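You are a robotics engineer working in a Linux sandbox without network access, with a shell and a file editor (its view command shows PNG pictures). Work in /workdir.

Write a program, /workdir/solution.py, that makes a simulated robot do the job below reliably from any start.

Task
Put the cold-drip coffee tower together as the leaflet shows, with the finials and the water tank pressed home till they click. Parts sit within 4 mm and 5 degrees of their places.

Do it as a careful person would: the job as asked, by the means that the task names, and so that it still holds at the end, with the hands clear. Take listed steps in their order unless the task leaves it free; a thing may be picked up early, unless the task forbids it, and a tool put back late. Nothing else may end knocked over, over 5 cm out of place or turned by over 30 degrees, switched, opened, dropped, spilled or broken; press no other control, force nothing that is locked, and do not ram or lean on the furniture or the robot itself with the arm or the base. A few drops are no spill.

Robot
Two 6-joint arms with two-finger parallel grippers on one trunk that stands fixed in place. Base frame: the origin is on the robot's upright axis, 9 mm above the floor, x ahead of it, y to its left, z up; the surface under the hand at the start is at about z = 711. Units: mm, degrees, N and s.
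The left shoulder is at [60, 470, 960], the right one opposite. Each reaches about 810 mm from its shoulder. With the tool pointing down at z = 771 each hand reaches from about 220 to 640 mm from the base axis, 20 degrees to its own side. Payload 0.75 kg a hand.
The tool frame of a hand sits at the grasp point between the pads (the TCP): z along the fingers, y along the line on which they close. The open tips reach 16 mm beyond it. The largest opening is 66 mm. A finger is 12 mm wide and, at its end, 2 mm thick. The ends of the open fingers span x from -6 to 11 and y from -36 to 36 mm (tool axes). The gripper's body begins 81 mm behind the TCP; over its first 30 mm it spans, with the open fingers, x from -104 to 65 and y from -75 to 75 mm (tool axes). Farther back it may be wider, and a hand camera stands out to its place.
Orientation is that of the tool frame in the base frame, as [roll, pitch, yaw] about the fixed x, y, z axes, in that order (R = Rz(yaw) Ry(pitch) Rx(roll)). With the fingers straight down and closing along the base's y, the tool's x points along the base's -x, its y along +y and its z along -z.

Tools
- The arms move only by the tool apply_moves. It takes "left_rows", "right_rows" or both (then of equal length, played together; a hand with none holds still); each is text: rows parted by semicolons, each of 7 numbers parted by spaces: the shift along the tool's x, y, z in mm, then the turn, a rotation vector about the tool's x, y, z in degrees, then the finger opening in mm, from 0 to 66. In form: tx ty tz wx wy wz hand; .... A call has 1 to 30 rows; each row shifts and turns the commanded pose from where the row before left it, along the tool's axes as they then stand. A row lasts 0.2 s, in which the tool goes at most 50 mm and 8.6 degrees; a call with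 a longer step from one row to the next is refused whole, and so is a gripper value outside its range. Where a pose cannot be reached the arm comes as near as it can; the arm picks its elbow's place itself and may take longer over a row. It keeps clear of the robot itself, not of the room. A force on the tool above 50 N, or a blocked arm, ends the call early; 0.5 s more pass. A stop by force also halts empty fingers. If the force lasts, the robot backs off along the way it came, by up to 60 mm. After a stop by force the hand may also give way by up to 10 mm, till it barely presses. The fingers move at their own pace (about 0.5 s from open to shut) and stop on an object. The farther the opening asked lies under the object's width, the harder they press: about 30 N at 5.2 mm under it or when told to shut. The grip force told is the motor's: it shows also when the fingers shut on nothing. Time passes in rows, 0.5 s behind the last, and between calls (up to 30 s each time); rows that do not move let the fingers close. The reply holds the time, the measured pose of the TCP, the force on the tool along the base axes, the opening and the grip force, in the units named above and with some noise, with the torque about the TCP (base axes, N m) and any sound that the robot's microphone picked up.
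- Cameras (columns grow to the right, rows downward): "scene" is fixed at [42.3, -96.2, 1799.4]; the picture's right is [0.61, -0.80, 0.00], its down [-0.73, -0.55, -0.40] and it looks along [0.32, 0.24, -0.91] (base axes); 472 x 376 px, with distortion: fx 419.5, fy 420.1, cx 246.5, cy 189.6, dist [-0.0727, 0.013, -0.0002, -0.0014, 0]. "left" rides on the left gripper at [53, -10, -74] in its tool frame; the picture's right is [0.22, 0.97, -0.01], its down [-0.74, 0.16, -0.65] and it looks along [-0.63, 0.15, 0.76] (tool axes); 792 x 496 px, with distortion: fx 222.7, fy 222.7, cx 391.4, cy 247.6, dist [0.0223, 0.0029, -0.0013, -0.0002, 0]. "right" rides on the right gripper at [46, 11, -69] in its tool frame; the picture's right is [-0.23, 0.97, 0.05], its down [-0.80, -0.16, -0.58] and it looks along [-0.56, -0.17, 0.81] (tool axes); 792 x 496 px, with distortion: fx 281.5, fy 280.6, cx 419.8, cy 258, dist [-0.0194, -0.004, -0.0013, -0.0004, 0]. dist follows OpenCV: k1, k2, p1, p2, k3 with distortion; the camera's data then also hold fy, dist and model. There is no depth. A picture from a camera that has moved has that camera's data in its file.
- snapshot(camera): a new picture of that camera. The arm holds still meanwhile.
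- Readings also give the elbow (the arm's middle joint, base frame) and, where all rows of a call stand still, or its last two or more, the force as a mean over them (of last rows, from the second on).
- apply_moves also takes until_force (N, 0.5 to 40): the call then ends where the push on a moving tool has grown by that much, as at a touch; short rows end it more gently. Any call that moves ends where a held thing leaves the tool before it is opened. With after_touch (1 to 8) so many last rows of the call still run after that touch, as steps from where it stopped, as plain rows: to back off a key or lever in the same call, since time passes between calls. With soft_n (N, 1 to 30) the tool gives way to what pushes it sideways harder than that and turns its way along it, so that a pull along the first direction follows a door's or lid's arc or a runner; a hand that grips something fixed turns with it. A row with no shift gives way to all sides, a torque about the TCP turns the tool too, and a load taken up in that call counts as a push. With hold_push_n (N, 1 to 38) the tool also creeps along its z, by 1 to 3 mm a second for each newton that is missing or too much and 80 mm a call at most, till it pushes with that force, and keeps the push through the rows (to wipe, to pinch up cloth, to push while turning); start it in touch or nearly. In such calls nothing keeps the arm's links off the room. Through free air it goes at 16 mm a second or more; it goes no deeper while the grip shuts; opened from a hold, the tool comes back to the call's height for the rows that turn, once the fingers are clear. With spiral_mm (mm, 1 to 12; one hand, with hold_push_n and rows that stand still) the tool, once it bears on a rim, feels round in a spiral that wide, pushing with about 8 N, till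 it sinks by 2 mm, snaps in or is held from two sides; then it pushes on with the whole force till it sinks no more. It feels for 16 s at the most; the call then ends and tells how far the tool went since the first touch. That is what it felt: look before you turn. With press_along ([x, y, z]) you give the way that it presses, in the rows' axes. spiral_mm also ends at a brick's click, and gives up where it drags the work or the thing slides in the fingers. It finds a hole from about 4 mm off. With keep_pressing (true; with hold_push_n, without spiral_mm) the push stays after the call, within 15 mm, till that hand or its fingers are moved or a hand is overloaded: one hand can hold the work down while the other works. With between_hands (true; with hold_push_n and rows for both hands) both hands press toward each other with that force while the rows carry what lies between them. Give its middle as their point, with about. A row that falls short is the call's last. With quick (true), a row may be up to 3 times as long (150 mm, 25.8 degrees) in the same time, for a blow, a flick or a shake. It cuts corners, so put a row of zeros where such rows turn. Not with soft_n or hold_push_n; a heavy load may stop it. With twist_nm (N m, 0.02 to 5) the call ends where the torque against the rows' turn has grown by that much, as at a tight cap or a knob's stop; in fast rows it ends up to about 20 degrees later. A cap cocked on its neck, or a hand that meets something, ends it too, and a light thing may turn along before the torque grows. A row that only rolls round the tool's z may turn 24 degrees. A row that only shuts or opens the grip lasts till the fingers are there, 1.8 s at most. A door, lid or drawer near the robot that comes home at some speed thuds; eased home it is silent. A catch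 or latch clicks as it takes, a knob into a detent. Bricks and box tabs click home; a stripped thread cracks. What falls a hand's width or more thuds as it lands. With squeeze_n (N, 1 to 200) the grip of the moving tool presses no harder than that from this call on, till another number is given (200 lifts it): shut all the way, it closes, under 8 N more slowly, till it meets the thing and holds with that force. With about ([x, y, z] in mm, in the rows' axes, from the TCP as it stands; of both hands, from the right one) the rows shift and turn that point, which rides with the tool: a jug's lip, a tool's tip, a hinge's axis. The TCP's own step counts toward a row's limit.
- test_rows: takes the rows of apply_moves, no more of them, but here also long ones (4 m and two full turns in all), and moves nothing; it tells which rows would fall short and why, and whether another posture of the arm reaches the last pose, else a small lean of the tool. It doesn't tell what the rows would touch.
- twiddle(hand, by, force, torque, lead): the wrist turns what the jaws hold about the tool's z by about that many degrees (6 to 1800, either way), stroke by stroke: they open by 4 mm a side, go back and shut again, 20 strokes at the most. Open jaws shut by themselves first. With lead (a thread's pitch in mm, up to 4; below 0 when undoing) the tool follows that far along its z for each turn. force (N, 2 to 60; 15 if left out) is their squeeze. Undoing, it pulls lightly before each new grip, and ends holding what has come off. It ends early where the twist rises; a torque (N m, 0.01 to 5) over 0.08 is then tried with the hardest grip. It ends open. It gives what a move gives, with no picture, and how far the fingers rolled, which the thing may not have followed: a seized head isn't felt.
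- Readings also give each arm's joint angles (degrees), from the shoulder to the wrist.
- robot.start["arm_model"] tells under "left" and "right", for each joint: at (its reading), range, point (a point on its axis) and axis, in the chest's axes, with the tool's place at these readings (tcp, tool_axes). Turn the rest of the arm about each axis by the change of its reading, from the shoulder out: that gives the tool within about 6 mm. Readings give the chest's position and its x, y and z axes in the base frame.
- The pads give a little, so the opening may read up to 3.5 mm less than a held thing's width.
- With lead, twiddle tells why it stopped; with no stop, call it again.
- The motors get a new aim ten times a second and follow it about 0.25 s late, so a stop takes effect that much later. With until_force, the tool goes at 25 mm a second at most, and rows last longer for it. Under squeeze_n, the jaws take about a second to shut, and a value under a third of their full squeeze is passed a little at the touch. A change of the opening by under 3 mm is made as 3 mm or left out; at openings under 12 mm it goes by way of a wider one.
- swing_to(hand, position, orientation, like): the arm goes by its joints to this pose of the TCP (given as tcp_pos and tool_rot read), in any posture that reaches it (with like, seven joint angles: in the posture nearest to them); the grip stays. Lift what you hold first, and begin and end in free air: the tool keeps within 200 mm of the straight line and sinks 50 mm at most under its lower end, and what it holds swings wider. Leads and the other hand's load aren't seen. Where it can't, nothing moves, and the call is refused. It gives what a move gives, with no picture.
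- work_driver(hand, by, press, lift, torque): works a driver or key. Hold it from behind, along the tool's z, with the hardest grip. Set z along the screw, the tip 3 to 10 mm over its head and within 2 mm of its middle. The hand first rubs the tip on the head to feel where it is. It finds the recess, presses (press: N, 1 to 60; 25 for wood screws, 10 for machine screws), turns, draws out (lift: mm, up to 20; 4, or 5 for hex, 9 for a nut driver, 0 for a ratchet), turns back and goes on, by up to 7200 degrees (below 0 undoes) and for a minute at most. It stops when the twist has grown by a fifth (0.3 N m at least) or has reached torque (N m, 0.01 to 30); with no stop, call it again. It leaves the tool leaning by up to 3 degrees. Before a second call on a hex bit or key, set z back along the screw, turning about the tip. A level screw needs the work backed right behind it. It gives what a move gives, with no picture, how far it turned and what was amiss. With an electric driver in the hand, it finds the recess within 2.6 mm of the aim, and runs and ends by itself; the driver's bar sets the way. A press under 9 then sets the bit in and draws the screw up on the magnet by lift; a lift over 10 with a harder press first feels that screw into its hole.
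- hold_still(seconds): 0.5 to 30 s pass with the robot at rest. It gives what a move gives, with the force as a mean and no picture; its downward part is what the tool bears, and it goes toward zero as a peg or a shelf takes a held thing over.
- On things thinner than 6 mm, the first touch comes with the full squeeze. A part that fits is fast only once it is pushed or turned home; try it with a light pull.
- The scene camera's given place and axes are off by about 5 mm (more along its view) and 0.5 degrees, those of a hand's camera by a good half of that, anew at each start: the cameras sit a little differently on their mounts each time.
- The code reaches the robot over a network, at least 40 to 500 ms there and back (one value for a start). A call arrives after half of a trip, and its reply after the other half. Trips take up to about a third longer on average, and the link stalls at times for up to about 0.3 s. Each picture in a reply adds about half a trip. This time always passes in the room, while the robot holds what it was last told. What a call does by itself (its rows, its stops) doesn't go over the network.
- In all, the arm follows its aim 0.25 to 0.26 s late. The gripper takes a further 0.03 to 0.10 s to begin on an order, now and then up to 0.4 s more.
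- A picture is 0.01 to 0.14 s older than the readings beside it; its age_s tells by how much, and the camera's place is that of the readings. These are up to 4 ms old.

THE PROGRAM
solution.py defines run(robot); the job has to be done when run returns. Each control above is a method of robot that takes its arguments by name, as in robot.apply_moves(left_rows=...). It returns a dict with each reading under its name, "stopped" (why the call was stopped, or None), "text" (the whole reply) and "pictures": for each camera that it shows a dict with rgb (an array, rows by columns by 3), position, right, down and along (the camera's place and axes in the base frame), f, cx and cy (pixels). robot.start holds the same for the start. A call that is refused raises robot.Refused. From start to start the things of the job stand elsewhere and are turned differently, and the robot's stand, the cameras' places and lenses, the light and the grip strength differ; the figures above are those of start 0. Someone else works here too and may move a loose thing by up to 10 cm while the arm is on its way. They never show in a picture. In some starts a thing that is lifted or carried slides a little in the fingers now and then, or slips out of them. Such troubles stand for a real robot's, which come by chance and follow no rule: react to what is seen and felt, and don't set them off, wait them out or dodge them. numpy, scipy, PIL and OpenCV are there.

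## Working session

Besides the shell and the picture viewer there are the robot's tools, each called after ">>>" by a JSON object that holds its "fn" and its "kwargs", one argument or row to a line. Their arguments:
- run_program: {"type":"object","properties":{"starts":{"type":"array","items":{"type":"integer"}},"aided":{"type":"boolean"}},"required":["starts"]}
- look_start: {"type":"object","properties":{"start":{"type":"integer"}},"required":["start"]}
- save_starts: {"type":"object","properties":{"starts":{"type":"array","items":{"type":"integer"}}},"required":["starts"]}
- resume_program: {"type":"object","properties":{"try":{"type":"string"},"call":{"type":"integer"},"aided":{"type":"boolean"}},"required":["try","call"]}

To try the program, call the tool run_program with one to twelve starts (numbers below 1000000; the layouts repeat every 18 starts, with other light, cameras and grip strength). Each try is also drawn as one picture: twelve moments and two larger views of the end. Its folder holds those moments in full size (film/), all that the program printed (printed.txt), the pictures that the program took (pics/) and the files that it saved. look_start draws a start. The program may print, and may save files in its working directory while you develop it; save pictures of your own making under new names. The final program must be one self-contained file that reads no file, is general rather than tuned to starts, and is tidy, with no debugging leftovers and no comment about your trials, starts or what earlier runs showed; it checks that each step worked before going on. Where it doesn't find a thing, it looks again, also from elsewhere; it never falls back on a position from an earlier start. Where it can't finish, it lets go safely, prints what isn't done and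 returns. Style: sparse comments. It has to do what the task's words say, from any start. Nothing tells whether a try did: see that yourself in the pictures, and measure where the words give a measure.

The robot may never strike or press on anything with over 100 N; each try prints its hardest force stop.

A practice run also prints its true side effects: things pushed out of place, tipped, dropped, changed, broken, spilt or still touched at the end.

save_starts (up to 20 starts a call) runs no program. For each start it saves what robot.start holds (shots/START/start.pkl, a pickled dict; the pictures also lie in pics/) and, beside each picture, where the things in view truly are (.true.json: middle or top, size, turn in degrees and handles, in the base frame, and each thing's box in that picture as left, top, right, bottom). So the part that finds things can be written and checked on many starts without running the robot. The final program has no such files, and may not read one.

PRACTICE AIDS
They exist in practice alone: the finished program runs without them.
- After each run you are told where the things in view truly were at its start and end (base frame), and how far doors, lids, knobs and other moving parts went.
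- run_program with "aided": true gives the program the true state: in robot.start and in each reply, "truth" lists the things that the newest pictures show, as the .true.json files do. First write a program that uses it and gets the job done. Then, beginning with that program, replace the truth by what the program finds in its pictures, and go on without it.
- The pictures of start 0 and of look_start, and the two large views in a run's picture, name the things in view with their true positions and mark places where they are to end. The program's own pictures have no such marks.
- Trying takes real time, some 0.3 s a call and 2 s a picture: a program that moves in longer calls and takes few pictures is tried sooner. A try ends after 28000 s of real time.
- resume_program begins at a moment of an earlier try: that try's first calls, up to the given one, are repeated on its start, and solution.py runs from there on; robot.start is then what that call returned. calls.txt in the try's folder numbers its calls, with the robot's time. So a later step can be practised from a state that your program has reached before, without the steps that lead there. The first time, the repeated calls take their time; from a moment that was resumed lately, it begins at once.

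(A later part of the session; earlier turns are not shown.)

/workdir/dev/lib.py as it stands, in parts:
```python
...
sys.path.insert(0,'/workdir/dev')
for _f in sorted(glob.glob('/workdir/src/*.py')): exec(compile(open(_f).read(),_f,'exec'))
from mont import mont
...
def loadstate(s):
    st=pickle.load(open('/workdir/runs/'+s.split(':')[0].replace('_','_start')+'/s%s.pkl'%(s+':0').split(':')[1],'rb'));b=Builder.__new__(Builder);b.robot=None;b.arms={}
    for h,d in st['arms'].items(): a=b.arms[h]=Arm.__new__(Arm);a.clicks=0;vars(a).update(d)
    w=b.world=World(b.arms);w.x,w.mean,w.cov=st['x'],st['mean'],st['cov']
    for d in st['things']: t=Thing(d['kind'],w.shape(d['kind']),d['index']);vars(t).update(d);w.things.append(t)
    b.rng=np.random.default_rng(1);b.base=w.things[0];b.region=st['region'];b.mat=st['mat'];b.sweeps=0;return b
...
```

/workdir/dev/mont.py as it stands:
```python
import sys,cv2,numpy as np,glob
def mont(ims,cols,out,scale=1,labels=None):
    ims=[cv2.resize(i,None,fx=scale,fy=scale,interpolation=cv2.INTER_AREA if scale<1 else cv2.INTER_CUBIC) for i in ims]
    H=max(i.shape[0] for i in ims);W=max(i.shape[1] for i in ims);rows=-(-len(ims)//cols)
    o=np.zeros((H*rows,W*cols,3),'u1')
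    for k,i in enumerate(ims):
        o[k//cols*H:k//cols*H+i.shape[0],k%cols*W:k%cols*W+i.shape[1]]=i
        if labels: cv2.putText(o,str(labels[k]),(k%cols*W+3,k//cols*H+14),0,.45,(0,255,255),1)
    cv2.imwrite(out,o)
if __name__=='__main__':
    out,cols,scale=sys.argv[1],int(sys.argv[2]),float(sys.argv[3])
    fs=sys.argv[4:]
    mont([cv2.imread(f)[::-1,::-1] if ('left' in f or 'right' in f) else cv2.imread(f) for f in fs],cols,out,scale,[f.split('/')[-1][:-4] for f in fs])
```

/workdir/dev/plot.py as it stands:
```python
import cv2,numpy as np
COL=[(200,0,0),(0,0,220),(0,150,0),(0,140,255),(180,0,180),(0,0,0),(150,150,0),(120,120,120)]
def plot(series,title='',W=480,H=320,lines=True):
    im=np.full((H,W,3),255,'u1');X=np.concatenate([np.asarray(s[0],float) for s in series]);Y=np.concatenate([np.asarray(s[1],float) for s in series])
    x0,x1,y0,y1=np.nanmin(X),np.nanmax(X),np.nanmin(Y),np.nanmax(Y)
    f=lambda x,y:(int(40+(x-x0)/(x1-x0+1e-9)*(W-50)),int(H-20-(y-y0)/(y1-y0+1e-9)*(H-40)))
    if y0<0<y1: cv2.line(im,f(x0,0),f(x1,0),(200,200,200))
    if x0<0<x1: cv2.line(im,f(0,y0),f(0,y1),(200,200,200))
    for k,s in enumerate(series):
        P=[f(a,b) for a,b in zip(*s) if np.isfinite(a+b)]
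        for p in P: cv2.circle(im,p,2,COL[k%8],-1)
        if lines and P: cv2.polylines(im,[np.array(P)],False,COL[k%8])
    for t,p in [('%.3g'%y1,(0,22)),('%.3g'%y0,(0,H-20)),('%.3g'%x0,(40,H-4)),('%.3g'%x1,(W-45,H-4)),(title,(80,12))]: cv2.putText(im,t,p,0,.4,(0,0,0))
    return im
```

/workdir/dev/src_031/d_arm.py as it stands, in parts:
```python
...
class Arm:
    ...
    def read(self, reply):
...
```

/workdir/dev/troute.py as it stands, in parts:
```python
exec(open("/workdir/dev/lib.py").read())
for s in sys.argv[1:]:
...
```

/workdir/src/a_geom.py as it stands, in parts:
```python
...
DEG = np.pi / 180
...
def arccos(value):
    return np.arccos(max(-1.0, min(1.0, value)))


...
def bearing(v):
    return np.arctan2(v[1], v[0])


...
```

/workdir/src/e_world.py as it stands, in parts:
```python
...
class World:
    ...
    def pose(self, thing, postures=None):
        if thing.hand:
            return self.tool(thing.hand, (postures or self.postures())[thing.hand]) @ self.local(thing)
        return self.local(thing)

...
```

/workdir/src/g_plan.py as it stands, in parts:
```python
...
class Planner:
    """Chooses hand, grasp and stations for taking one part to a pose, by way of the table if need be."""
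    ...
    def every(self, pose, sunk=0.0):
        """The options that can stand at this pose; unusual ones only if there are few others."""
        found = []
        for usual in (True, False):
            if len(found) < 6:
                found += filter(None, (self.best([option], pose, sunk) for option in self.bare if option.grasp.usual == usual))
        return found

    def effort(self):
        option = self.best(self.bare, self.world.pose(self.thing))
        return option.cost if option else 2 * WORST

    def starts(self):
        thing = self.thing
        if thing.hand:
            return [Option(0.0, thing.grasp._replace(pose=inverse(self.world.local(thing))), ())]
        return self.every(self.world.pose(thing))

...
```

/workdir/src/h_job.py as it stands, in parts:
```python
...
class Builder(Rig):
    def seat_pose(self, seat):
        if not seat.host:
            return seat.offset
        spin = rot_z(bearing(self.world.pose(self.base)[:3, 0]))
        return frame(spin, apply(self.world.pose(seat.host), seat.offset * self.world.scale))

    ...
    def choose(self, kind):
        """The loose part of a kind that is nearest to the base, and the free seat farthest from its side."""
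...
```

>>> {"fn": "run_program", "kwargs": {
  "starts": [73,75,77,79,81,82,85,86,88,90,92,96]
}}

```text
start 73: the program ran to its end; ended at 2055 s after 1285 calls; force stops 0; side effects: none; picture: runs/032_start73/film.png
truly, at the start (base frame, mm): tower base middle [411.0, 18.0, 732.0], turned -88.0 degrees; cork coaster middle [405.0, -382.0, 725.0], turned -139.0 degrees; coffee beaker middle [334.0, 333.0, 755.0], turned -111.0 degrees; long tower post middle [570.0, 255.0, 804.0], turned -101.0 degrees; short tower post middle [456.0, 185.0, 784.0], turned -82.0 degrees; long tower post middle [561.0, 203.0, 804.0], turned -101.0 degrees; short tower post middle [472.0, 220.0, 784.0], turned -101.0 degrees; long tower post middle [551.0, 152.0, 804.0], turned -101.0 degrees; short tower post middle [482.0, 271.0, 784.0], turned -101.0 degrees; filter shelf middle [404.0, -239.0, 724.0], turned -115.0 degrees; valve shelf middle [249.0, -175.0, 724.0], turned -87.0 degrees; steel sieve middle [345.0, 177.0, 741.0], turned 21.0 degrees; drip spreader middle [523.0, -245.0, 728.0], turned 78.0 degrees; drip valve middle [319.0, 410.0, 743.0], turned -168.0 degrees; tank lid middle [282.0, -368.0, 733.0], turned 81.0 degrees; brass finial middle [649.0, -353.0, 728.0], turned -152.0 degrees
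truly, at the end (base frame, mm): tower base middle [409.0, 17.0, 732.0], turned -87.0 degrees; cork coaster middle [409.0, 16.0, 747.0], turned 165.0 degrees; coffee beaker middle [408.0, 16.0, 789.0], turned -49.0 degrees; long tower post middle [376.0, 70.0, 802.0], turned -113.0 degrees; short tower post middle [472.0, 20.0, 912.0], turned -139.0 degrees; long tower post middle [381.0, -38.0, 802.0], turned 171.0 degrees; long tower post middle [472.0, 20.0, 802.0], turned -143.0 degrees; short tower post middle [376.0, 70.0, 912.0], turned 171.0 degrees; filter shelf middle [402.0, 3.0, 852.0], turned 152.0 degrees; valve shelf middle [402.0, 2.0, 950.0], turned 153.0 degrees; grounds cup middle [409.0, 17.0, 872.0], turned 80.0 degrees; drip valve middle [409.0, 16.0, 953.0], turned 14.0 degrees; tank lid middle [409.0, 15.0, 1057.0], turned 7.0 degrees; brass finial middle [381.0, -38.0, 964.0], turned -145.0 degrees; brass finial middle [472.0, 20.0, 964.0], turned -75.0 degrees; brass finial middle [376.0, 70.0, 964.0], turned 49.0 degrees
[] cpu 287 mem 328

start 75: the program ran to its end; ended at 1037 s after 865 calls; force stops 0; side effects: none; picture: runs/032_start75/film.png
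truly, at the start (base frame, mm): tower base middle [347.0, 1.0, 723.0], turned -151.0 degrees; cork coaster middle [360.0, -335.0, 716.0], turned 19.0 degrees; coffee beaker middle [273.0, 275.0, 747.0], turned -26.0 degrees; long tower post middle [502.0, 263.0, 797.0], turned -95.0 degrees; short tower post middle [403.0, 165.0, 777.0], turned -95.0 degrees; long tower post middle [497.0, 210.0, 797.0], turned -95.0 degrees; short tower post middle [398.0, 228.0, 777.0], turned -105.0 degrees; long tower post middle [493.0, 157.0, 797.0], turned -95.0 degrees; short tower post middle [422.0, 258.0, 777.0], turned -98.0 degrees; filter shelf middle [228.0, -188.0, 715.0], turned -87.0 degrees; valve shelf middle [403.0, -213.0, 715.0], turned -109.0 degrees; grounds cup middle [556.0, 129.0, 744.0], turned 151.0 degrees; steel sieve middle [284.0, 377.0, 732.0], turned -37.0 degrees; drip spreader middle [209.0, -396.0, 719.0], turned 21.0 degrees; drip valve middle [494.0, 443.0, 727.0], turned -8.0 degrees; tank lid middle [455.0, -316.0, 725.0], turned 56.0 degrees
truly, at the end (base frame, mm): tower base middle [348.0, 0.0, 723.0], turned -150.0 degrees; cork coaster middle [348.0, 0.0, 739.0], turned -176.0 degrees; coffee beaker middle [348.0, 0.0, 782.0], turned 64.0 degrees; long tower post middle [285.0, 0.0, 794.0], turned 174.0 degrees; short tower post middle [379.0, -55.0, 906.0], turned -100.0 degrees; long tower post middle [380.0, 55.0, 794.0], turned -170.0 degrees; short tower post middle [380.0, 54.0, 906.0], turned 178.0 degrees; long tower post middle [379.0, -55.0, 794.0], turned -155.0 degrees; short tower post middle [285.0, 0.0, 906.0], turned 173.0 degrees; filter shelf middle [356.0, -14.0, 845.0], turned -150.0 degrees; valve shelf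 middle [355.0, -15.0, 945.0], turned -151.0 degrees; grounds cup middle [348.0, 0.0, 865.0], turned 121.0 degrees; drip spreader middle [348.0, -1.0, 902.0], turned -67.0 degrees; drip valve middle [348.0, -1.0, 948.0], turned -12.0 degrees; tank lid middle [347.0, -2.0, 1053.0], turned 12.0 degrees; brass finial middle [380.0, 54.0, 960.0], turned 147.0 degrees
[] cpu 126 mem 322

start 77: the program ran to its end; ended at 1580 s after 1097 calls; force stops 0; side effects: none; picture: runs/032_start77/film.png
truly, at the start (base frame, mm): tower base middle [409.0, 161.0, 731.0], turned -103.0 degrees; cork coaster middle [225.0, -208.0, 724.0], turned -156.0 degrees; coffee beaker middle [624.0, 578.0, 757.0], turned -126.0 degrees; long tower post middle [561.0, 432.0, 809.0], turned -101.0 degrees; short tower post middle [452.0, 338.0, 788.0], turned -101.0 degrees; long tower post middle [550.0, 377.0, 809.0], turned -101.0 degrees; short tower post middle [473.0, 403.0, 788.0], turned -110.0 degrees; long tower post middle [540.0, 321.0, 809.0], turned -101.0 degrees; short tower post middle [483.0, 439.0, 788.0], turned -101.0 degrees; filter shelf middle [446.0, -38.0, 723.0], turned 104.0 degrees; valve shelf middle [254.0, -26.0, 723.0], turned -128.0 degrees; grounds cup middle [355.0, 314.0, 753.0], turned 61.0 degrees; steel sieve middle [269.0, 164.0, 741.0], turned -135.0 degrees; drip spreader middle [351.0, -161.0, 727.0], turned -83.0 degrees; drip valve middle [291.0, 416.0, 744.0], turned 121.0 degrees; tank lid middle [575.0, -184.0, 733.0], turned -42.0 degrees
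truly, at the end (base frame, mm): tower base middle [409.0, 161.0, 731.0], turned -103.0 degrees; long tower post middle [390.0, 225.0, 807.0], turned 170.0 degrees; long tower post middle [364.0, 112.0, 807.0], turned -143.0 degrees; short tower post middle [364.0, 112.0, 925.0], turned 163.0 degrees; short tower post middle [390.0, 226.0, 925.0], turned 157.0 degrees; filter shelf middle [426.0, 157.0, 860.0], turned -103.0 degrees; valve shelf middle [425.0, 157.0, 966.0], turned -103.0 degrees; drip valve middle [409.0, 161.0, 969.0], turned -27.0 degrees; tank lid middle [409.0, 161.0, 1081.0], turned 21.0 degrees; brass finial middle [364.0, 112.0, 981.0], turned 109.0 degrees; brass finial middle [475.0, 146.0, 981.0], turned 78.0 degrees; brass finial middle [390.0, 226.0, 981.0], turned 105.0 degrees; water tank middle [409.0, 161.0, 1027.0], turned 166.0 degrees; bird perch middle [275.0, -687.0, 762.0], turned -11.0 degrees; bird perch middle [264.0, -748.0, 762.0], turned -11.0 degrees
[] cpu 173 mem 275

start 79: the program ran to its end; ended at 1662 s after 1144 calls; force stops 0; side effects: none; picture: runs/032_start79/film.png
truly, at the start (base frame, mm): tower base middle [476.0, 20.0, 728.0], turned 170.0 degrees; cork coaster middle [454.0, -423.0, 721.0], turned -170.0 degrees; coffee beaker middle [237.0, 214.0, 753.0], turned -78.0 degrees; long tower post middle [448.0, 266.0, 804.0], turned -81.0 degrees; short tower post middle [368.0, 134.0, 783.0], turned -87.0 degrees; long tower post middle [457.0, 212.0, 804.0], turned -81.0 degrees; short tower post middle [369.0, 174.0, 783.0], turned -78.0 degrees; long tower post middle [465.0, 159.0, 804.0], turned -81.0 degrees; short tower post middle [348.0, 260.0, 783.0], turned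 -84.0 degrees; filter shelf middle [255.0, -230.0, 720.0], turned 162.0 degrees; valve shelf middle [441.0, -208.0, 720.0], turned 27.0 degrees; grounds cup middle [507.0, 317.0, 750.0], turned 155.0 degrees; steel sieve middle [611.0, -309.0, 738.0], turned -94.0 degrees; drip spreader middle [321.0, -415.0, 724.0], turned 94.0 degrees; drip valve middle [255.0, 412.0, 740.0], turned -137.0 degrees; tank lid middle [275.0, 6.0, 730.0], turned 18.0 degrees
truly, at the end (base frame, mm): tower base middle [476.0, 20.0, 728.0], turned 170.0 degrees; cork coaster middle [476.0, 20.0, 744.0], turned 75.0 degrees; coffee beaker middle [477.0, 19.0, 788.0], turned 47.0 degrees; long tower post middle [426.0, 62.0, 801.0], turned -62.0 degrees; short tower post middle [465.0, -44.0, 916.0], turned -175.0 degrees; long tower post middle [537.0, 42.0, 801.0], turned -165.0 degrees; short tower post middle [537.0, 43.0, 916.0], turned -144.0 degrees; long tower post middle [465.0, -44.0, 801.0], turned -163.0 degrees; short tower post middle [426.0, 62.0, 916.0], turned -19.0 degrees; filter shelf middle [463.0, 30.0, 853.0], turned 50.0 degrees; valve shelf middle [491.0, 27.0, 956.0], turned -70.0 degrees; grounds cup middle [475.0, 19.0, 874.0], turned 178.0 degrees; drip spreader middle [475.0, 19.0, 911.0], turned -126.0 degrees; drip valve middle [476.0, 21.0, 959.0], turned 68.0 degrees; tank lid middle [476.0, 21.0, 1067.0], turned 69.0 degrees; brass finial middle [426.0, 62.0, 971.0], turned -86.0 degrees
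[] cpu 168 mem 304

start 81: the program ran to its end; ended at 1446 s after 978 calls; force stops 1, the hardest at 51 N; side effects: none; picture: runs/032_start81/film.png
truly, at the start (base frame, mm): tower base middle [403.0, 14.0, 723.0], turned -87.0 degrees; cork coaster middle [321.0, -321.0, 717.0], turned -84.0 degrees; coffee beaker middle [553.0, 361.0, 746.0], turned -157.0 degrees; long tower post middle [490.0, 291.0, 791.0], turned -85.0 degrees; short tower post middle [417.0, 176.0, 773.0], turned -78.0 degrees; long tower post middle [494.0, 242.0, 791.0], turned -85.0 degrees; short tower post middle [402.0, 246.0, 773.0], turned -76.0 degrees; long tower post middle [498.0, 193.0, 791.0], turned -85.0 degrees; short tower post middle [400.0, 283.0, 773.0], turned -85.0 degrees; filter shelf middle [425.0, -176.0, 716.0], turned -105.0 degrees; valve shelf middle [279.0, -191.0, 716.0], turned -86.0 degrees; grounds cup middle [284.0, 265.0, 743.0], turned -98.0 degrees; steel sieve middle [360.0, 485.0, 732.0], turned -178.0 degrees; drip spreader middle [336.0, -402.0, 720.0], turned -4.0 degrees; drip valve middle [316.0, 181.0, 734.0], turned -174.0 degrees; tank lid middle [477.0, -373.0, 725.0], turned -135.0 degrees
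truly, at the end (base frame, mm): tower base middle [403.0, 14.0, 723.0], turned -87.0 degrees; cork coaster middle [403.0, 14.0, 738.0], turned 159.0 degrees; coffee beaker middle [404.0, 14.0, 778.0], turned -139.0 degrees; long tower post middle [371.0, 63.0, 789.0], turned -98.0 degrees; short tower post middle [462.0, 17.0, 893.0], turned -125.0 degrees; long tower post middle [377.0, -38.0, 789.0], turned 176.0 degrees; short tower post middle [377.0, -38.0, 893.0], turned 154.0 degrees; long tower post middle [462.0, 17.0, 789.0], turned 154.0 degrees; short tower post middle [371.0, 63.0, 893.0], turned -36.0 degrees; filter shelf middle [396.0, 1.0, 836.0], turned 153.0 degrees; valve shelf middle [396.0, 0.0, 929.0], turned 153.0 degrees; grounds cup middle [403.0, 14.0, 855.0], turned -20.0 degrees; drip spreader middle [403.0, 14.0, 889.0], turned 135.0 degrees; drip valve middle [403.0, 13.0, 932.0], turned 119.0 degrees; tank lid middle [402.0, 13.0, 1029.0], turned -26.0 degrees; brass finial middle [371.0, 63.0, 942.0], turned -129.0 degrees
[] cpu 130 mem 273

start 82: the program ran to its end; ended at 1566 s after 1101 calls; force stops 0; side effects: none; picture: runs/032_start82/film.png
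truly, at the start (base frame, mm): tower base middle [322.0, 42.0, 737.0], turned -108.0 degrees; cork coaster middle [214.0, -389.0, 731.0], turned -49.0 degrees; coffee beaker middle [300.0, 367.0, 760.0], turned 161.0 degrees; long tower post middle [482.0, 275.0, 807.0], turned -92.0 degrees; short tower post middle [396.0, 192.0, 788.0], turned -88.0 degrees; long tower post middle [481.0, 225.0, 807.0], turned -92.0 degrees; short tower post middle [399.0, 243.0, 788.0], turned -96.0 degrees; long tower post middle [479.0, 174.0, 807.0], turned -92.0 degrees; short tower post middle [392.0, 277.0, 788.0], turned -92.0 degrees; filter shelf middle [403.0, -155.0, 730.0], turned -104.0 degrees; valve shelf middle [242.0, -152.0, 730.0], turned -64.0 degrees; grounds cup middle [626.0, 268.0, 757.0], turned 106.0 degrees; steel sieve middle [537.0, -58.0, 746.0], turned 126.0 degrees; drip spreader middle [476.0, -420.0, 733.0], turned 19.0 degrees; drip valve middle [294.0, 237.0, 748.0], turned 131.0 degrees; tank lid middle [362.0, -438.0, 738.0], turned 124.0 degrees
truly, at the end (base frame, mm): tower base middle [323.0, 42.0, 737.0], turned -108.0 degrees; cork coaster middle [324.0, 43.0, 752.0], turned -127.0 degrees; coffee beaker middle [325.0, 42.0, 793.0], turned -141.0 degrees; long tower post middle [310.0, 101.0, 805.0], turned 147.0 degrees; short tower post middle [380.0, 24.0, 911.0], turned -153.0 degrees; long tower post middle [279.0, 1.0, 805.0], turned -157.0 degrees; short tower post middle [279.0, 1.0, 911.0], turned 157.0 degrees; long tower post middle [380.0, 24.0, 805.0], turned -169.0 degrees; short tower post middle [311.0, 101.0, 911.0], turned 164.0 degrees; filter shelf middle [312.0, 32.0, 853.0], turned 133.0 degrees; valve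 shelf middle [312.0, 31.0, 948.0], turned 132.0 degrees; grounds cup middle [322.0, 43.0, 872.0], turned 76.0 degrees; drip spreader middle [322.0, 43.0, 906.0], turned 117.0 degrees; drip valve middle [324.0, 41.0, 951.0], turned -81.0 degrees; tank lid middle [324.0, 41.0, 1051.0], turned 77.0 degrees; brass finial middle [279.0, 1.0, 962.0], turned 37.0 degrees
[] cpu 175 mem 284

start 85: the program ran to its end; ended at 1557 s after 1063 calls; force stops 0; side effects: none; picture: runs/032_start85/film.png
truly, at the start (base frame, mm): tower base middle [366.0, -53.0, 739.0], turned -85.0 degrees; cork coaster middle [245.0, -441.0, 733.0], turned -88.0 degrees; coffee beaker middle [554.0, 247.0, 765.0], turned 129.0 degrees; long tower post middle [486.0, 223.0, 816.0], turned -91.0 degrees; short tower post middle [385.0, 121.0, 796.0], turned -78.0 degrees; long tower post middle [486.0, 167.0, 816.0], turned -91.0 degrees; short tower post middle [396.0, 182.0, 796.0], turned -101.0 degrees; long tower post middle [485.0, 112.0, 816.0], turned -91.0 degrees; short tower post middle [396.0, 224.0, 796.0], turned -91.0 degrees; filter shelf middle [241.0, -226.0, 731.0], turned 123.0 degrees; valve shelf middle [413.0, -216.0, 731.0], turned 46.0 degrees; grounds cup middle [228.0, 231.0, 761.0], turned -85.0 degrees; steel sieve middle [309.0, 369.0, 749.0], turned -22.0 degrees; drip spreader middle [436.0, -380.0, 735.0], turned -172.0 degrees; drip valve middle [205.0, 321.0, 752.0], turned -28.0 degrees; tank lid middle [535.0, -474.0, 741.0], turned 24.0 degrees
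truly, at the end (base frame, mm): tower base middle [367.0, -53.0, 739.0], turned -85.0 degrees; cork coaster middle [367.0, -53.0, 756.0], turned -134.0 degrees; coffee beaker middle [368.0, -52.0, 801.0], turned 147.0 degrees; long tower post middle [329.0, 1.0, 814.0], turned -116.0 degrees; short tower post middle [338.0, -113.0, 931.0], turned -148.0 degrees; long tower post middle [433.0, -48.0, 814.0], turned -161.0 degrees; short tower post middle [433.0, -48.0, 931.0], turned 158.0 degrees; long tower post middle [338.0, -113.0, 814.0], turned -174.0 degrees; short tower post middle [329.0, 1.0, 931.0], turned -56.0 degrees; filter shelf middle [360.0, -67.0, 867.0], turned 155.0 degrees; valve shelf middle [357.0, -39.0, 972.0], turned 35.0 degrees; grounds cup middle [367.0, -53.0, 889.0], turned 24.0 degrees; drip spreader middle [367.0, -53.0, 927.0], turned 138.0 degrees; drip valve middle [367.0, -53.0, 975.0], turned 126.0 degrees; tank lid middle [367.0, -54.0, 1086.0], turned 133.0 degrees; brass finial middle [338.0, -113.0, 987.0], turned -62.0 degrees
[] cpu 178 mem 322

start 86: the program ran to its end; ended at 1490 s after 1089 calls; force stops 1, the hardest at 50 N; side effects: none; picture: runs/032_start86/film.png
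truly, at the start (base frame, mm): tower base middle [338.0, -3.0, 727.0], turned -94.0 degrees; cork coaster middle [255.0, -364.0, 720.0], turned -103.0 degrees; coffee beaker middle [209.0, 366.0, 751.0], turned -159.0 degrees; long tower post middle [442.0, 290.0, 801.0], turned -83.0 degrees; short tower post middle [361.0, 186.0, 781.0], turned -80.0 degrees; long tower post middle [449.0, 237.0, 801.0], turned -83.0 degrees; short tower post middle [368.0, 236.0, 781.0], turned -87.0 degrees; long tower post middle [456.0, 183.0, 801.0], turned -83.0 degrees; short tower post middle [353.0, 279.0, 781.0], turned -83.0 degrees; filter shelf middle [430.0, -167.0, 719.0], turned -93.0 degrees; valve shelf middle [248.0, -169.0, 719.0], turned -83.0 degrees; grounds cup middle [232.0, 278.0, 748.0], turned 166.0 degrees; steel sieve middle [529.0, 355.0, 736.0], turned 125.0 degrees; drip spreader middle [588.0, -181.0, 723.0], turned 172.0 degrees; drip valve middle [255.0, 164.0, 739.0], turned -55.0 degrees; tank lid middle [585.0, -331.0, 728.0], turned 156.0 degrees
truly, at the end (base frame, mm): tower base middle [339.0, -2.0, 727.0], turned -94.0 degrees; long tower post middle [311.0, 55.0, 799.0], turned 154.0 degrees; short tower post middle [403.0, -6.0, 913.0], turned -157.0 degrees; long tower post middle [304.0, -56.0, 799.0], turned 169.0 degrees; short tower post middle [303.0, -56.0, 913.0], turned 135.0 degrees; long tower post middle [403.0, -6.0, 799.0], turned -176.0 degrees; short tower post middle [311.0, 55.0, 913.0], turned 169.0 degrees; filter shelf middle [355.0, -3.0, 851.0], turned -94.0 degrees; valve shelf middle [330.0, -16.0, 952.0], turned 146.0 degrees; grounds cup middle [338.0, -2.0, 871.0], turned -92.0 degrees; drip spreader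 middle [338.0, -2.0, 908.0], turned -147.0 degrees; drip valve middle [339.0, -2.0, 955.0], turned 16.0 degrees; tank lid middle [339.0, -2.0, 1062.0], turned -113.0 degrees; brass finial middle [303.0, -56.0, 967.0], turned -16.0 degrees; brass finial middle [403.0, -6.0, 967.0], turned 56.0 degrees; brass finial middle [311.0, 55.0, 967.0], turned 81.0 degrees
[] cpu 152 mem 291

start 88: the program ran to its end; ended at 1146 s after 913 calls; force stops 0; side effects: none; picture: runs/032_start88/film.png
truly, at the start (base frame, mm): tower base middle [362.0, 40.0, 731.0], turned 124.0 degrees; cork coaster middle [266.0, -298.0, 724.0], turned -158.0 degrees; coffee beaker middle [288.0, 322.0, 757.0], turned 25.0 degrees; long tower post middle [561.0, 288.0, 809.0], turned -98.0 degrees; short tower post middle [462.0, 205.0, 788.0], turned -113.0 degrees; long tower post middle [553.0, 232.0, 809.0], turned -98.0 degrees; short tower post middle [464.0, 245.0, 788.0], turned -98.0 degrees; long tower post middle [545.0, 176.0, 809.0], turned -98.0 degrees; short tower post middle [461.0, 292.0, 788.0], turned -109.0 degrees; filter shelf middle [415.0, -177.0, 723.0], turned -92.0 degrees; valve shelf middle [268.0, -145.0, 723.0], turned -98.0 degrees; grounds cup middle [403.0, 429.0, 753.0], turned 44.0 degrees; steel sieve middle [365.0, 218.0, 741.0], turned -62.0 degrees; drip spreader middle [594.0, -233.0, 727.0], turned 52.0 degrees; drip valve middle [537.0, 342.0, 744.0], turned 74.0 degrees; tank lid middle [422.0, -283.0, 733.0], turned -35.0 degrees
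truly, at the end (base frame, mm): tower base middle [362.0, 40.0, 731.0], turned 124.0 degrees; long tower post middle [358.0, 107.0, 807.0], turned 174.0 degrees; long tower post middle [306.0, 3.0, 807.0], turned -170.0 degrees; short tower post middle [306.0, 2.0, 925.0], turned 161.0 degrees; short tower post middle [358.0, 107.0, 925.0], turned 150.0 degrees; filter shelf middle [377.0, 32.0, 860.0], turned -117.0 degrees; valve shelf middle [348.0, 30.0, 966.0], turned 124.0 degrees; grounds cup middle [362.0, 39.0, 882.0], turned 64.0 degrees; drip spreader middle [362.0, 39.0, 920.0], turned 106.0 degrees; drip valve middle [362.0, 39.0, 970.0], turned -58.0 degrees; tank lid middle [362.0, 40.0, 1081.0], turned 88.0 degrees; brass finial middle [358.0, 107.0, 982.0], turned 172.0 degrees; brass finial middle [422.0, 11.0, 982.0], turned -142.0 degrees; brass finial middle [306.0, 2.0, 982.0], turned -140.0 degrees; water tank middle [362.0, 39.0, 1027.0], turned 168.0 degrees
[] cpu 133 mem 282

start 90: the program ran to its end; ended at 1614 s after 1091 calls; force stops 0; side effects: none; picture: runs/032_start90/film.png
truly, at the start (base frame, mm): tower base middle [432.0, 189.0, 724.0], turned -33.0 degrees; cork coaster middle [533.0, -153.0, 717.0], turned 105.0 degrees; coffee beaker middle [255.0, 589.0, 750.0], turned -90.0 degrees; long tower post middle [543.0, 441.0, 802.0], turned -97.0 degrees; short tower post middle [433.0, 365.0, 781.0], turned -102.0 degrees; long tower post middle [536.0, 385.0, 802.0], turned -97.0 degrees; short tower post middle [440.0, 417.0, 781.0], turned -80.0 degrees; long tower post middle [529.0, 330.0, 802.0], turned -97.0 degrees; short tower post middle [472.0, 438.0, 781.0], turned -99.0 degrees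; filter shelf middle [428.0, -44.0, 716.0], turned 164.0 degrees; valve shelf middle [253.0, -10.0, 716.0], turned -93.0 degrees; grounds cup middle [283.0, 443.0, 746.0], turned 50.0 degrees; steel sieve middle [256.0, 300.0, 734.0], turned 68.0 degrees; drip spreader middle [311.0, -159.0, 720.0], turned 86.0 degrees; drip valve middle [484.0, 625.0, 737.0], turned 171.0 degrees; tank lid middle [417.0, -304.0, 726.0], turned -33.0 degrees
truly, at the end (base frame, mm): tower base middle [432.0, 189.0, 724.0], turned -33.0 degrees; long tower post middle [366.0, 193.0, 799.0], turned -40.0 degrees; long tower post middle [469.0, 245.0, 799.0], turned 140.0 degrees; short tower post middle [468.0, 245.0, 917.0], turned -174.0 degrees; long tower post middle [462.0, 130.0, 799.0], turned 170.0 degrees; short tower post middle [366.0, 193.0, 917.0], turned -72.0 degrees; filter shelf middle [439.0, 173.0, 853.0], turned -153.0 degrees; valve shelf middle [440.0, 204.0, 958.0], turned -33.0 degrees; drip valve middle [432.0, 190.0, 961.0], turned -164.0 degrees; tank lid middle [431.0, 190.0, 1072.0], turned 159.0 degrees; brass finial middle [366.0, 193.0, 973.0], turned -114.0 degrees; brass finial middle [468.0, 245.0, 973.0], turned 161.0 degrees; brass finial middle [462.0, 130.0, 973.0], turned -143.0 degrees; water tank middle [432.0, 190.0, 1018.0], turned 9.0 degrees; bird perch middle [332.0, -702.0, 752.0], turned -7.0 degrees
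[] cpu 161 mem 278

start 92: the program ran to its end; ended at 1206 s after 956 calls; force stops 0; side effects: none; picture: runs/032_start92/film.png
truly, at the start (base frame, mm): tower base middle [342.0, -107.0, 736.0], turned -114.0 degrees; cork coaster middle [350.0, -455.0, 729.0], turned -115.0 degrees; coffee beaker middle [542.0, -144.0, 760.0], turned -135.0 degrees; long tower post middle [519.0, 162.0, 809.0], turned -99.0 degrees; short tower post middle [414.0, 72.0, 789.0], turned -99.0 degrees; long tower post middle [511.0, 110.0, 809.0], turned -99.0 degrees; short tower post middle [411.0, 114.0, 789.0], turned -95.0 degrees; long tower post middle [503.0, 58.0, 809.0], turned -99.0 degrees; short tower post middle [429.0, 163.0, 789.0], turned -110.0 degrees; filter shelf middle [375.0, -315.0, 728.0], turned 93.0 degrees; valve shelf middle [232.0, -321.0, 728.0], turned -98.0 degrees; grounds cup middle [286.0, 51.0, 757.0], turned 33.0 degrees; steel sieve middle [301.0, 231.0, 745.0], turned 113.0 degrees; drip spreader middle [212.0, -490.0, 732.0], turned -4.0 degrees; drip valve middle [441.0, 218.0, 748.0], turned -79.0 degrees; tank lid middle [538.0, -516.0, 738.0], turned 111.0 degrees
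truly, at the end (base frame, mm): tower base middle [342.0, -108.0, 736.0], turned -114.0 degrees; cork coaster middle [341.0, -108.0, 752.0], turned -19.0 degrees; long tower post middle [336.0, -45.0, 807.0], turned -139.0 degrees; short tower post middle [400.0, -134.0, 918.0], turned -62.0 degrees; long tower post middle [291.0, -144.0, 807.0], turned -168.0 degrees; short tower post middle [291.0, -144.0, 918.0], turned -178.0 degrees; long tower post middle [400.0, -134.0, 807.0], turned -49.0 degrees; short tower post middle [336.0, -45.0, 918.0], turned 180.0 degrees; filter shelf middle [330.0, -117.0, 857.0], turned 126.0 degrees; valve shelf middle [357.0, -115.0, 957.0], turned -114.0 degrees; grounds cup middle [343.0, -107.0, 878.0], turned 9.0 degrees; drip spreader middle [343.0, -107.0, 914.0], turned -58.0 degrees; drip valve middle [342.0, -108.0, 960.0], turned -163.0 degrees; tank lid middle [343.0, -108.0, 1064.0], turned 118.0 degrees; brass finial middle [291.0, -144.0, 971.0], turned 80.0 degrees; brass finial middle [336.0, -45.0, 971.0], turned -151.0 degrees
[] cpu 145 mem 288

start 96: the program ran to its end; ended at 1483 s after 1092 calls; force stops 0; side effects: none; picture: runs/032_start96/film.png
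truly, at the start (base frame, mm): tower base middle [426.0, 65.0, 732.0], turned -36.0 degrees; cork coaster middle [274.0, -459.0, 725.0], turned -52.0 degrees; coffee beaker middle [337.0, 491.0, 757.0], turned 20.0 degrees; long tower post middle [476.0, 315.0, 809.0], turned -85.0 degrees; short tower post middle [384.0, 203.0, 788.0], turned -77.0 degrees; long tower post middle [481.0, 260.0, 809.0], turned -85.0 degrees; short tower post middle [398.0, 239.0, 788.0], turned -94.0 degrees; long tower post middle [485.0, 204.0, 809.0], turned -85.0 degrees; short tower post middle [387.0, 292.0, 788.0], turned -94.0 degrees; filter shelf middle [444.0, -138.0, 724.0], turned -99.0 degrees; valve shelf middle [276.0, -152.0, 724.0], turned -80.0 degrees; grounds cup middle [296.0, 325.0, 754.0], turned -18.0 degrees; steel sieve middle [296.0, 398.0, 742.0], turned 176.0 degrees; drip spreader middle [281.0, -307.0, 727.0], turned -119.0 degrees; drip valve middle [223.0, 205.0, 744.0], turned -6.0 degrees; tank lid middle [504.0, -283.0, 733.0], turned -24.0 degrees
truly, at the end (base frame, mm): tower base middle [426.0, 65.0, 732.0], turned -36.0 degrees; cork coaster middle [426.0, 65.0, 748.0], turned -148.0 degrees; coffee beaker middle [426.0, 66.0, 793.0], turned -151.0 degrees; long tower post middle [360.0, 72.0, 807.0], turned -30.0 degrees; short tower post middle [453.0, 3.0, 924.0], turned -143.0 degrees; long tower post middle [465.0, 118.0, 807.0], turned 179.0 degrees; short tower post middle [465.0, 118.0, 924.0], turned -161.0 degrees; long tower post middle [453.0, 4.0, 807.0], turned 179.0 degrees; short tower post middle [360.0, 71.0, 924.0], turned 171.0 degrees; filter shelf middle [433.0, 50.0, 860.0], turned -156.0 degrees; valve shelf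 middle [436.0, 77.0, 965.0], turned -36.0 degrees; grounds cup middle [426.0, 65.0, 881.0], turned 37.0 degrees; drip valve middle [426.0, 63.0, 968.0], turned -110.0 degrees; tank lid middle [426.0, 63.0, 1079.0], turned 3.0 degrees; brass finial middle [453.0, 3.0, 980.0], turned -149.0 degrees; brass finial middle [465.0, 118.0, 980.0], turned 76.0 degrees
[] cpu 173 mem 283
```

```bash
cd /workdir; cp -r src dev/src_032; python3 dev/ev.py 032; grep -c pop runs/032_*/log.txt | grep -v ":0"; grep -h -B6 -A3 "passed its limit" runs/032_start{81,86}/log.txt | cut -c1-150; for s in 77 85 88 90 96; do sed -n '/SPREADER/,/SHORT POST/p' runs/032_start$s/log.txt | grep -E "SPREADER|grip| at |end" | cut -d' ' -f2- | tr -s ' ' | tr '\n' '|'; echo; done
```

```text
032_73 236 peck longx2 | 349 LOST spreader | 616 T:no hand can bring valve sh | 616 LOST valve shelf | 634 T:no hand can bring valve sh | 634 PUSH | 657 LOST valve shelf | 679 T:no hand can bring valve sh | 679 PUSH | 709 LOST valve shelf | 730 T:no hand can bring valve sh | 730 LOST valve shelf | 749 T:no hand can bring valve sh | 749 PUSH | 785 LOST valve shelf | 807 T:no hand can bring valve sh | 807 LOST valve shelf | 828 T:no hand can bring valve sh | 828 LOST valve shelf | 850 T:no hand can bring valve sh | 850 LOST valve shelf | 869 T:no hand can bring valve sh | 869 PUSH | 901 LOST valve shelf ...
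032_75  
032_77 154 peck coaster | 908 peck finial 
032_79 116 peck coaster | 161 peck beaker | 264 peck long | 725 LOST finial* | 741 STOP | 782 peck finial | 812 LOST finial* | 973 TAMP 
032_81 723 TAMP | 743 FORCE | 799 TAMP | 822 LOST valve 
032_82 148 peck beaker | 275 peck long | 580 T:no hand can bring valve sh | 580 LOST valve shelf | 597 T:no hand can bring valve sh | 597 PUSH | 623 LOST valve shelf | 690 peck valveS | 879 LOST valve*x2 
032_85 169 LOST valve | 179 stray tank | 343 peck longx2 | 519 LOST spreader* | 710 LOST valve shelf* 
032_86 596 LOST valve shelf* | 669 LOST finial | 756 TAMP | 776 FORCE | 780 TAMPx3 
032_88 339 LOST cup 
032_90 334 LOST filter shelf | 902 peck finial 
032_92 791 LOST tank | 866 peck valve 
032_96 779 LOST finial | 850 LOST valve* | 1015 peck tankx3 
737/1081       press [-0.2  0.6 -1.9  0.1 -0.  -0. ] [-1.8  2.7 29.4] 8.3  
738/1083       press [-0.2  0.7 -1.9  0.2  0.  -0. ] [ 1.   0.3 31.3] 8.3  
739/1084       press [-0.2  0.7 -2.   0.2  0.  -0. ] [ 0.8 -1.4 35.6] 8.3  
740/1085       press [-0.2  0.7 -2.1  0.2  0.  -0. ] [-1.2  1.4 33.7] 8.3  
741/1087       press [-0.1  0.5 -2.1  0.1 -0.  -0. ] [-0.8  1.6 35.1] 8.3  
742/1088       press [-0.2  0.3 -2.1  0.1 -0.   0.1] [-4.3  6.6 32.6] 8.3  
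743/1090       press [-0.  -0.  -1.3 -0.3 -0.   0.1] [ 2.  -2.   7.8] 7.6 snap stopped in row 3 (left hand): the force on the tool passed its limit at
744/1092       eased [ 0.7 -0.1 -1.2 -0.4 -0.2  0.1] [ 2.3 -4.6 10.8] 0
746/1095     glide [-0.4 -1.3 -4.2  0.2  0.2 -0.2] [-3.9  5.1 -3.1] 
747/1097 saved 15
--
770/1048       press [-0.6 -1.  -1.4 -0.   0.   0. ] [ 1.8  2.2 20.5] 8.6  
771/1049       press [-0.7 -1.3 -1.5 -0.1 -0.  -0. ] [-1.5 -1.6 24.3] 8.6  
772/1050       press [-1.2 -1.8 -1.5 -0.3  0.2 -0. ] [-1.5 -1.7 25.4] 8.6  
773/1051       press [-0.5 -1.1 -1.5 -0.3  0.2 -0. ] [-6.7 -9.4 25.9] 8.6  
774/1053       press [-0.4 -0.9 -1.6 -0.3  0.2 -0. ] [-4.8 -7.5 29.2] 8.6  
775/1054       press [ 0.2 -0.  -1.6 -0.2  0.  -0.1] [ -7.8 -11.   31.1] 8.6  
776/1055       press [ 1.1  1.8  0.2  0.4 -0.3 -0.3] [-3.4 -4.3  2. ] 8.5  stopped in row 3 (right hand): the force on the tool passed its limit at 50
777/1057       eased [ 1.1  1.  -0.1  0.3 -0.3 -0.2] [-0.6  1.2  9.1] 1
779/1061     glide [ 0.6 -0.5 -6.3 -0.6  0.1  0. ] [-5.  -6.7 -2.6] 
780/1062   TAMP right 10.000000000000012 [-0.6 -0.8 -0.2]
SPREADER right lean 50 cost 6.5 skew 0| grip 3.1 of 2.7 [ 3.3 1.1 -0.3 -0.3 1.4 0.2]| at 0 [ 0.3 -0. 0.6 0.1 0. 0.2]| seen at [0.4 0. 0.7 0.2 0.2 0. ]| end [ 0.5 0.1 -0.1 -0.1 -0.1 0. ]|
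SPREADER right lean 0 cost 1.3 skew 0| grip 1.1 of 2.7 [ 0. -0.3 -0.5 0.1 0.1 -0. ]|SPREADER right lean 10 cost 2.0 skew 0| grip 1.3 of 2.7 [ 0.4 -1.1 -0.7 0.1 0.5 0.1]| at 0 [-0.1 -0.6 0.3 0.1 0. -0.1]| seen at [ 0.1 -0.4 0.3 0.1 -0. 0. ]| end [ 0. -0.4 -0.1 -0. 0.1 -0. ]|
SPREADER right lean 20 cost 2.0 skew 0| grip 3.0 of 2.7 [ 0.6 -0.5 0.1 0.1 0.1 -0.4]| at 0 [ 0.7 0.3 -0.1 0.1 -0.1 0.6]| seen at [ 0.7 0.4 0.1 0.2 -0.1 0. ]| end [ 0.6 0.2 -0.4 0.1 0. -0. ]|
SPREADER left lean 30 cost 6.7 skew 0| grip 1.9 of 2.7 [ 1.6 -0.3 0.8 0.1 0.3 -0.1]| at 0 [-0.5 -0.3 -0.1 0. 0.3 0.1]| seen at [-0.6 -0.3 0.2 0.3 0.2 0. ]| end [-0.5 -0.4 -0.1 0.5 -0.1 0. ]|
SPREADER right lean 30 cost 3.6 skew 0| grip 2.1 of 2.7 [ 0.1 0.7 0.8 -0.3 -0.2 0. ]| at 0 [-0.3 -0.5 -0.5 -0.3 0.1 0.2]| seen at [ 0. -0.5 -0.4 -0.4 0.1 0. ]| end [-0.3 -0.4 -0.4 0. 0.1 -0. ]|
```

```bash
cd /workdir/dev; export OMP_NUM_THREADS=1 OPENBLAS_NUM_THREADS=1; cat > tg6.py <<'E'
import sys
src=open('/workdir/dev/lib.py').read().replace('/workdir/src/',sys.argv[1]);exec(src)
for s in sys.argv[2:]:
    b=loadstate(s);w=b.world;t,seat=b.choose('valve shelf');t.failed=[];P=Planner(w,t,b.mat)
    print(s,w.pose(t)[:3,3],bearing(w.pose(t)[:3,0])/DEG,'effort',P.effort(),'starts',[(o.grasp.side[0],round(arccos(-o.grasp.pose[2,2])/DEG),round(o.cost)) for o in P.starts()],'ends',[(o.grasp.side[0],round(arccos(-o.grasp.pose[2,2])/DEG),round(o.cost)) for o in P.every(b.seat_pose(seat),seat.depth)])
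E
python3 tg6.py /workdir/src/ 032_73:12 032_82:12;python3 tg6.py /workdir/dev/src_031/ 032_73:12 032_82:12; cd ..; awk -F/ '($1>=610&&$1<=945)' runs/032_start73/log.txt | grep -E "PUSH|found|VALVE|to " | cut -c1-100
```

```text
032_73:12 [ 228.99 -175.3   718.48] 33.23622300038973 effort 60.0 starts [] ends [('l', 30, 2), ('l', 20, 1), ('l', 10, 1), ('l', 10, 3), ('l', 10, 1), ('l', 10, 2), ('l', 20, 1), ('l', 30, 2), ('r', 30, 2), ('r', 20, 1), ('r', 10, 5), ('r', 10, 7), ('r', 10, 5), ('r', 10, 8), ('r', 20, 1), ('r', 30, 2)]
032_82:12 [ 229.81 -157.97  724.2 ] -63.48305982973204 effort 60.0 starts [] ends [('l', 30, 2), ('l', 20, 1), ('l', 10, 0), ('l', 10, 1), ('l', 0, 0), ('l', 0, 0), ('l', 10, 0), ('l', 10, 1), ('l', 20, 1), ('l', 30, 2), ('r', 30, 2), ('r', 20, 1), ('r', 10, 1), ('r', 10, 1), ('r', 10, 2), ('r', 20, 1), ('r', 30, 2)]
032_73:12 [ 228.99 -175.3   718.48] 33.23622300038973 effort 5.1225488096678315 starts [('r', 30, 8), ('r', 20, 5), ('r', 20, 6), ('r', 30, 8)] ends [('l', 30, 2), ('l', 30, 4), ('l', 20, 1), ('l', 20, 3), ('l', 10, 1), ('l', 10, 3), ('l', 10, 1), ('l', 10, 2), ('l', 20, 1), ('l', 20, 3), ('l', 30, 2), ('l', 30, 4), ('r', 30, 2), ('r', 30, 4), ('r', 20, 1), ('r', 20, 3), ('r', 10, 5), ('r', 10, 7), ('r', 10, 5), ('r', 10, 8), ('r', 20, 1), ('r', 20, 3), ('r', 30, 2), ('r', 30, 4)]
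032_82:12 [ 229.81 -157.97  724.2 ] -63.48305982973204 effort 5.1413686110962 starts [('r', 30, 10), ('r', 20, 6), ('r', 20, 5), ('r', 30, 8)] ends [('l', 30, 2), ('l', 30, 7), ('l', 20, 1), ('l', 20, 3), ('l', 10, 0), ('l', 10, 1), ('l', 0, 0), ('l', 0, 0), ('l', 10, 0), ('l', 10, 1), ('l', 20, 1), ('l', 20, 2), ('l', 30, 2), ('l', 30, 3), ('r', 30, 2), ('r', 30, 7), ('r', 20, 1), ('r', 10, 1), ('r', 10, 1), ('r', 10, 2), ('r', 20, 1), ('r', 20, 2), ('r', 30, 2), ('r', 30, 3)]
616/918   TROUBLE no hand can bring the valve shelf to its place
634/918   found valve shelf [ 229.5 -175.1    5.1] [0. 0. 1.]
634/918   TROUBLE no hand can bring the valve shelf to its place
634/918   PUSH right [13.6 26.7  0. ]
679/998   found valve shelf [ 234.  -153.7    4.3] [ 0. -0.  1.]
679/998   TROUBLE no hand can bring the valve shelf to its place
679/998   PUSH right [ 5.6 59.7  0. ]
730/1091   found valve shelf [ 229.2 -104.6    5. ] [0. 0. 1.]
730/1091   TROUBLE no hand can bring the valve shelf to its place
749/1091   found valve shelf [ 229.4 -104.6    5. ] [0. 0. 1.]
749/1091   TROUBLE no hand can bring the valve shelf to its place
749/1091   PUSH right [26.5 86.   0. ]
807/1233   found valve shelf [240.  -24.6   5. ] [0. 0. 1.]
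807/1233   TROUBLE no hand can bring the valve shelf to its place
828/1233   found valve shelf [240.1 -24.7   5. ] [0. 0. 1.]
828/1233   TROUBLE no hand can bring the valve shelf to its place
850/1233   found valve shelf [240.1 -24.7   5. ] [0. 0. 1.]
850/1233   TROUBLE no hand can bring the valve shelf to its place
869/1233   found valve shelf [240.1 -24.5   5. ] [0. 0. 1.]
869/1233   TROUBLE no hand can bring the valve shelf to its place
869/1233   PUSH left [ 10.4 -74.3   0. ]
922/1473   found valve shelf [261.7 -73.    5. ] [0. 0. 1.]
922/1473 VALVE SHELF right lean 10 up cost 19.8 skew 0
937/1533   to seat
```

```bash
cd /workdir; awk -F/ '($1>=738&&$1<=850)' runs/032_start86/log.txt | grep -v -E "glide|near|searched|inch" | cut -d' ' -f2- | tr -s ' ' | cut -c1-100 | awk '/press/{n++; if(n%2) next} {print}'; echo; awk -F/ '($1>=704&&$1<=723)||($1>=782&&$1<=822)' runs/032_start81/log.txt | grep -v -E "glide|near|searched|inch" | cut -d' ' -f2- | tr -s ' ' | cut -c1-100 | awk '/press/&&!/snap/{n++; if(n%2) next} {print}'
```

```text
 at 0 [ 1.6 -2.2 1.4 -1.7 -1.3 1. ]
 press [-0.7 0.6 -0.2 0.2 0.3 0. ] [ 1.5 -2.1 10.4] 17.5 
 press [-0.6 1.4 -0.7 0.3 0.1 0.2] [ 1.1 -2. 18. ] 17.5 
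 press [-0.5 0.8 -1.5 -0.1 -0. -0.1] [-0.7 0.8 23.1] 17.5 
 press [-0.4 1.3 -1.9 0. 0.4 0.6] [-0.1 2.9 34. ] 17.5 
 press [-0.6 1.7 -1.7 0.4 0.3 -0.2] [ 0.4 2.2 30.2] 17.5 
 eased [-0.7 0.3 -1.5 -0.2 0.1 -0.1] [ 2.6 -3.3 8.4] 1
 let go [ 3.1 2.5 0.3 0.1 -0.2 0.5] [ 1.3 -1.7 4.1]
 obs finial 1.13 tower 0.97 
 end [-0.1 0. 0.6 -2.6 -1.8 0. ]
 TAMP right 10.000000000000012 [-0.6 -0.8 -0.2]
 press [-0.4 -0.8 -0.5 0.1 -0.2 -0. ] [-0.6 0.2 13.5] 8.3 
 press [-0.6 -1. -1.4 -0. 0. 0. ] [ 1.8 2.2 20.5] 8.6 
 press [-1.2 -1.8 -1.5 -0.3 0.2 -0. ] [-1.5 -1.7 25.4] 8.6 
 press [-0.4 -0.9 -1.6 -0.3 0.2 -0. ] [-4.8 -7.5 29.2] 8.6 
 press [ 1.1 1.8 0.2 0.4 -0.3 -0.3] [-3.4 -4.3 2. ] 8.5 stopped in row 3 (right hand): the force on 
 eased [ 1.1 1. -0.1 0.3 -0.3 -0.2] [-0.6 1.2 9.1] 1
 TAMP right 10.000000000000012 [-0.6 -0.8 -0.2]
 press [-0.4 -1.6 -0.3 -0.1 0. 0. ] [1.8 2.4 9.3] 7.6 
 press [-0.9 -2.6 -0.5 -0.3 0.1 -0. ] [-2.9 -5.1 12.6] 7.6 
 press [ 0.3 0.1 -0.9 0. -0. 0. ] [-3. -5.2 20. ] 7.6 
 eased [-0.6 -0.9 -1.1 -0.7 0.3 -0. ] [-0.8 -0.2 4.1] 0
saved 14
FINIAL right lean 30 cost 6.8 skew 0
 obs finial 1.61 tower 1.00 
 obs finial 1.53 tower 1.00 
 grip 17.5 of 18.5 [ 0.8 0.4 0.2 -0.1 0.7 0.4]
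 obs finial 1.46 tower 1.00 
 in hand [ 1.3 -0.5 0. 0.2 2.8 0.2]
 to seat
 obs finial 1.06 tower 1.12 
 in hand [ 1.8 -0.5 -0.4 0.3 4. 0.1]
 obs finial 0.89 tower 1.14 
 in hand [ 2. -0.3 -1. 0.1 4.5 0.3]
 at 0 [ 0.9 1.9 1.1 1.4 -0.2 -0. ]
 press [ 0.6 0.1 -0.1 0.1 -0.2 0.1] [2.1 4.7 7.8] 17.5 
 press [ 0.1 -0.9 -0.8 -0.1 0.1 0. ] [ 0.7 0.7 12.2] 17.5 
 press [ 0.1 -1. -2. -0.2 -0.1 0. ] [ 0.9 1. 18.6] 16.9 
 press [ 0. -0.8 -2.3 -0.2 -0.2 0.2] [ 1.5 2.9 31.5] 16.9 

 at 0 [ 0.2 0.2 1.3 -0.1 0. -0.4]
 press [ 0.1 -0.4 -0.6 0. -0. -0.1] [ 4.1 5.7 12.1] 15.5 
 press [-1. -1.3 -1.3 -0.2 0.2 -0. ] [ 3.3 4.6 16.3] 15.5 
 press [-1. -1.6 -1.9 -0.4 0.3 0.2] [-2. -1.9 19.7] 15.5 
 press [-0.9 1.3 -6.2 0.2 0.4 -0.1] [ 2.8 6.9 35.8] 14.9 
 eased [-0.6 -0.1 -5. 0.2 0.2 -0.2] [2.9 3.8 8.4] 1
 let go [ 1.3 -0. 0.3 0.1 -0.3 -0.1] [2.8 1.3 4.7]
 obs finial 0.91 tower 1.12 
 end [-0.4 -0.4 -4. 0.2 0.5 -0. ]
 TAMP left 0.0 [-0.1 1. -0. ]
 at 0 [ 1.7 0.9 1.5 0.6 -0.3 0.2]
 press [ 0.1 0. -0. 0. -0. -0. ] [ 0. -1. 1.8] 15.5 
 press [-0.5 -0.1 -0.3 -0.1 0.2 -0. ] [ 1.2 3. 12.2] 15.5 
 press [-1.2 -0.8 -1.4 -0.1 0.2 0. ] [ 1.2 2.4 16.5] 14.9 
 press [-0.7 -1.1 -3.1 -0.2 0.1 -0.2] [ 1.4 1.3 23.1] 14.8 
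 press [-0.6 -0.6 -3.5 -0.2 -0. -0.1] [-0.1 1.1 32.4] 14.8 
 eased [-0.7 -0.7 -2.6 0. -0. 0. ] [0.9 1.8 7.6] 1
 let go [ 1.5 -0.9 0.3 -0. -0.3 -0. ] [2. 0.7 5.4]
 obs finial 1.30 tower 0.97 
 end [ 0.1 -0.1 1. 0.4 0. -0. ]
 TAMP right 0.0 [-1. -0.3 0. ]
 press [ 0. -0.3 -0.1 -0.1 -0. 0.1] [ 0.3 2.1 13.4] 6.5 
 press [-0.2 -0.5 -0.6 -0. 0.1 -0.1] [ 2. 4.1 23.3] 6.5 
 press [-0.6 -1.4 -1.8 -0.4 0.2 -0.1] [-0.8 -0.5 23.8] 6.5 snap 
 eased [-1.5 -1.9 -1.1 -0.5 0.4 -0. ] [-0.8 -1.9 3.9] 0
saved 16
VALVE left lean 20 cost 1.6 skew 0
 obs valve 0.01 tower 1.00 BAD
 LOST valve [310.7 181.3 733.8] None
```

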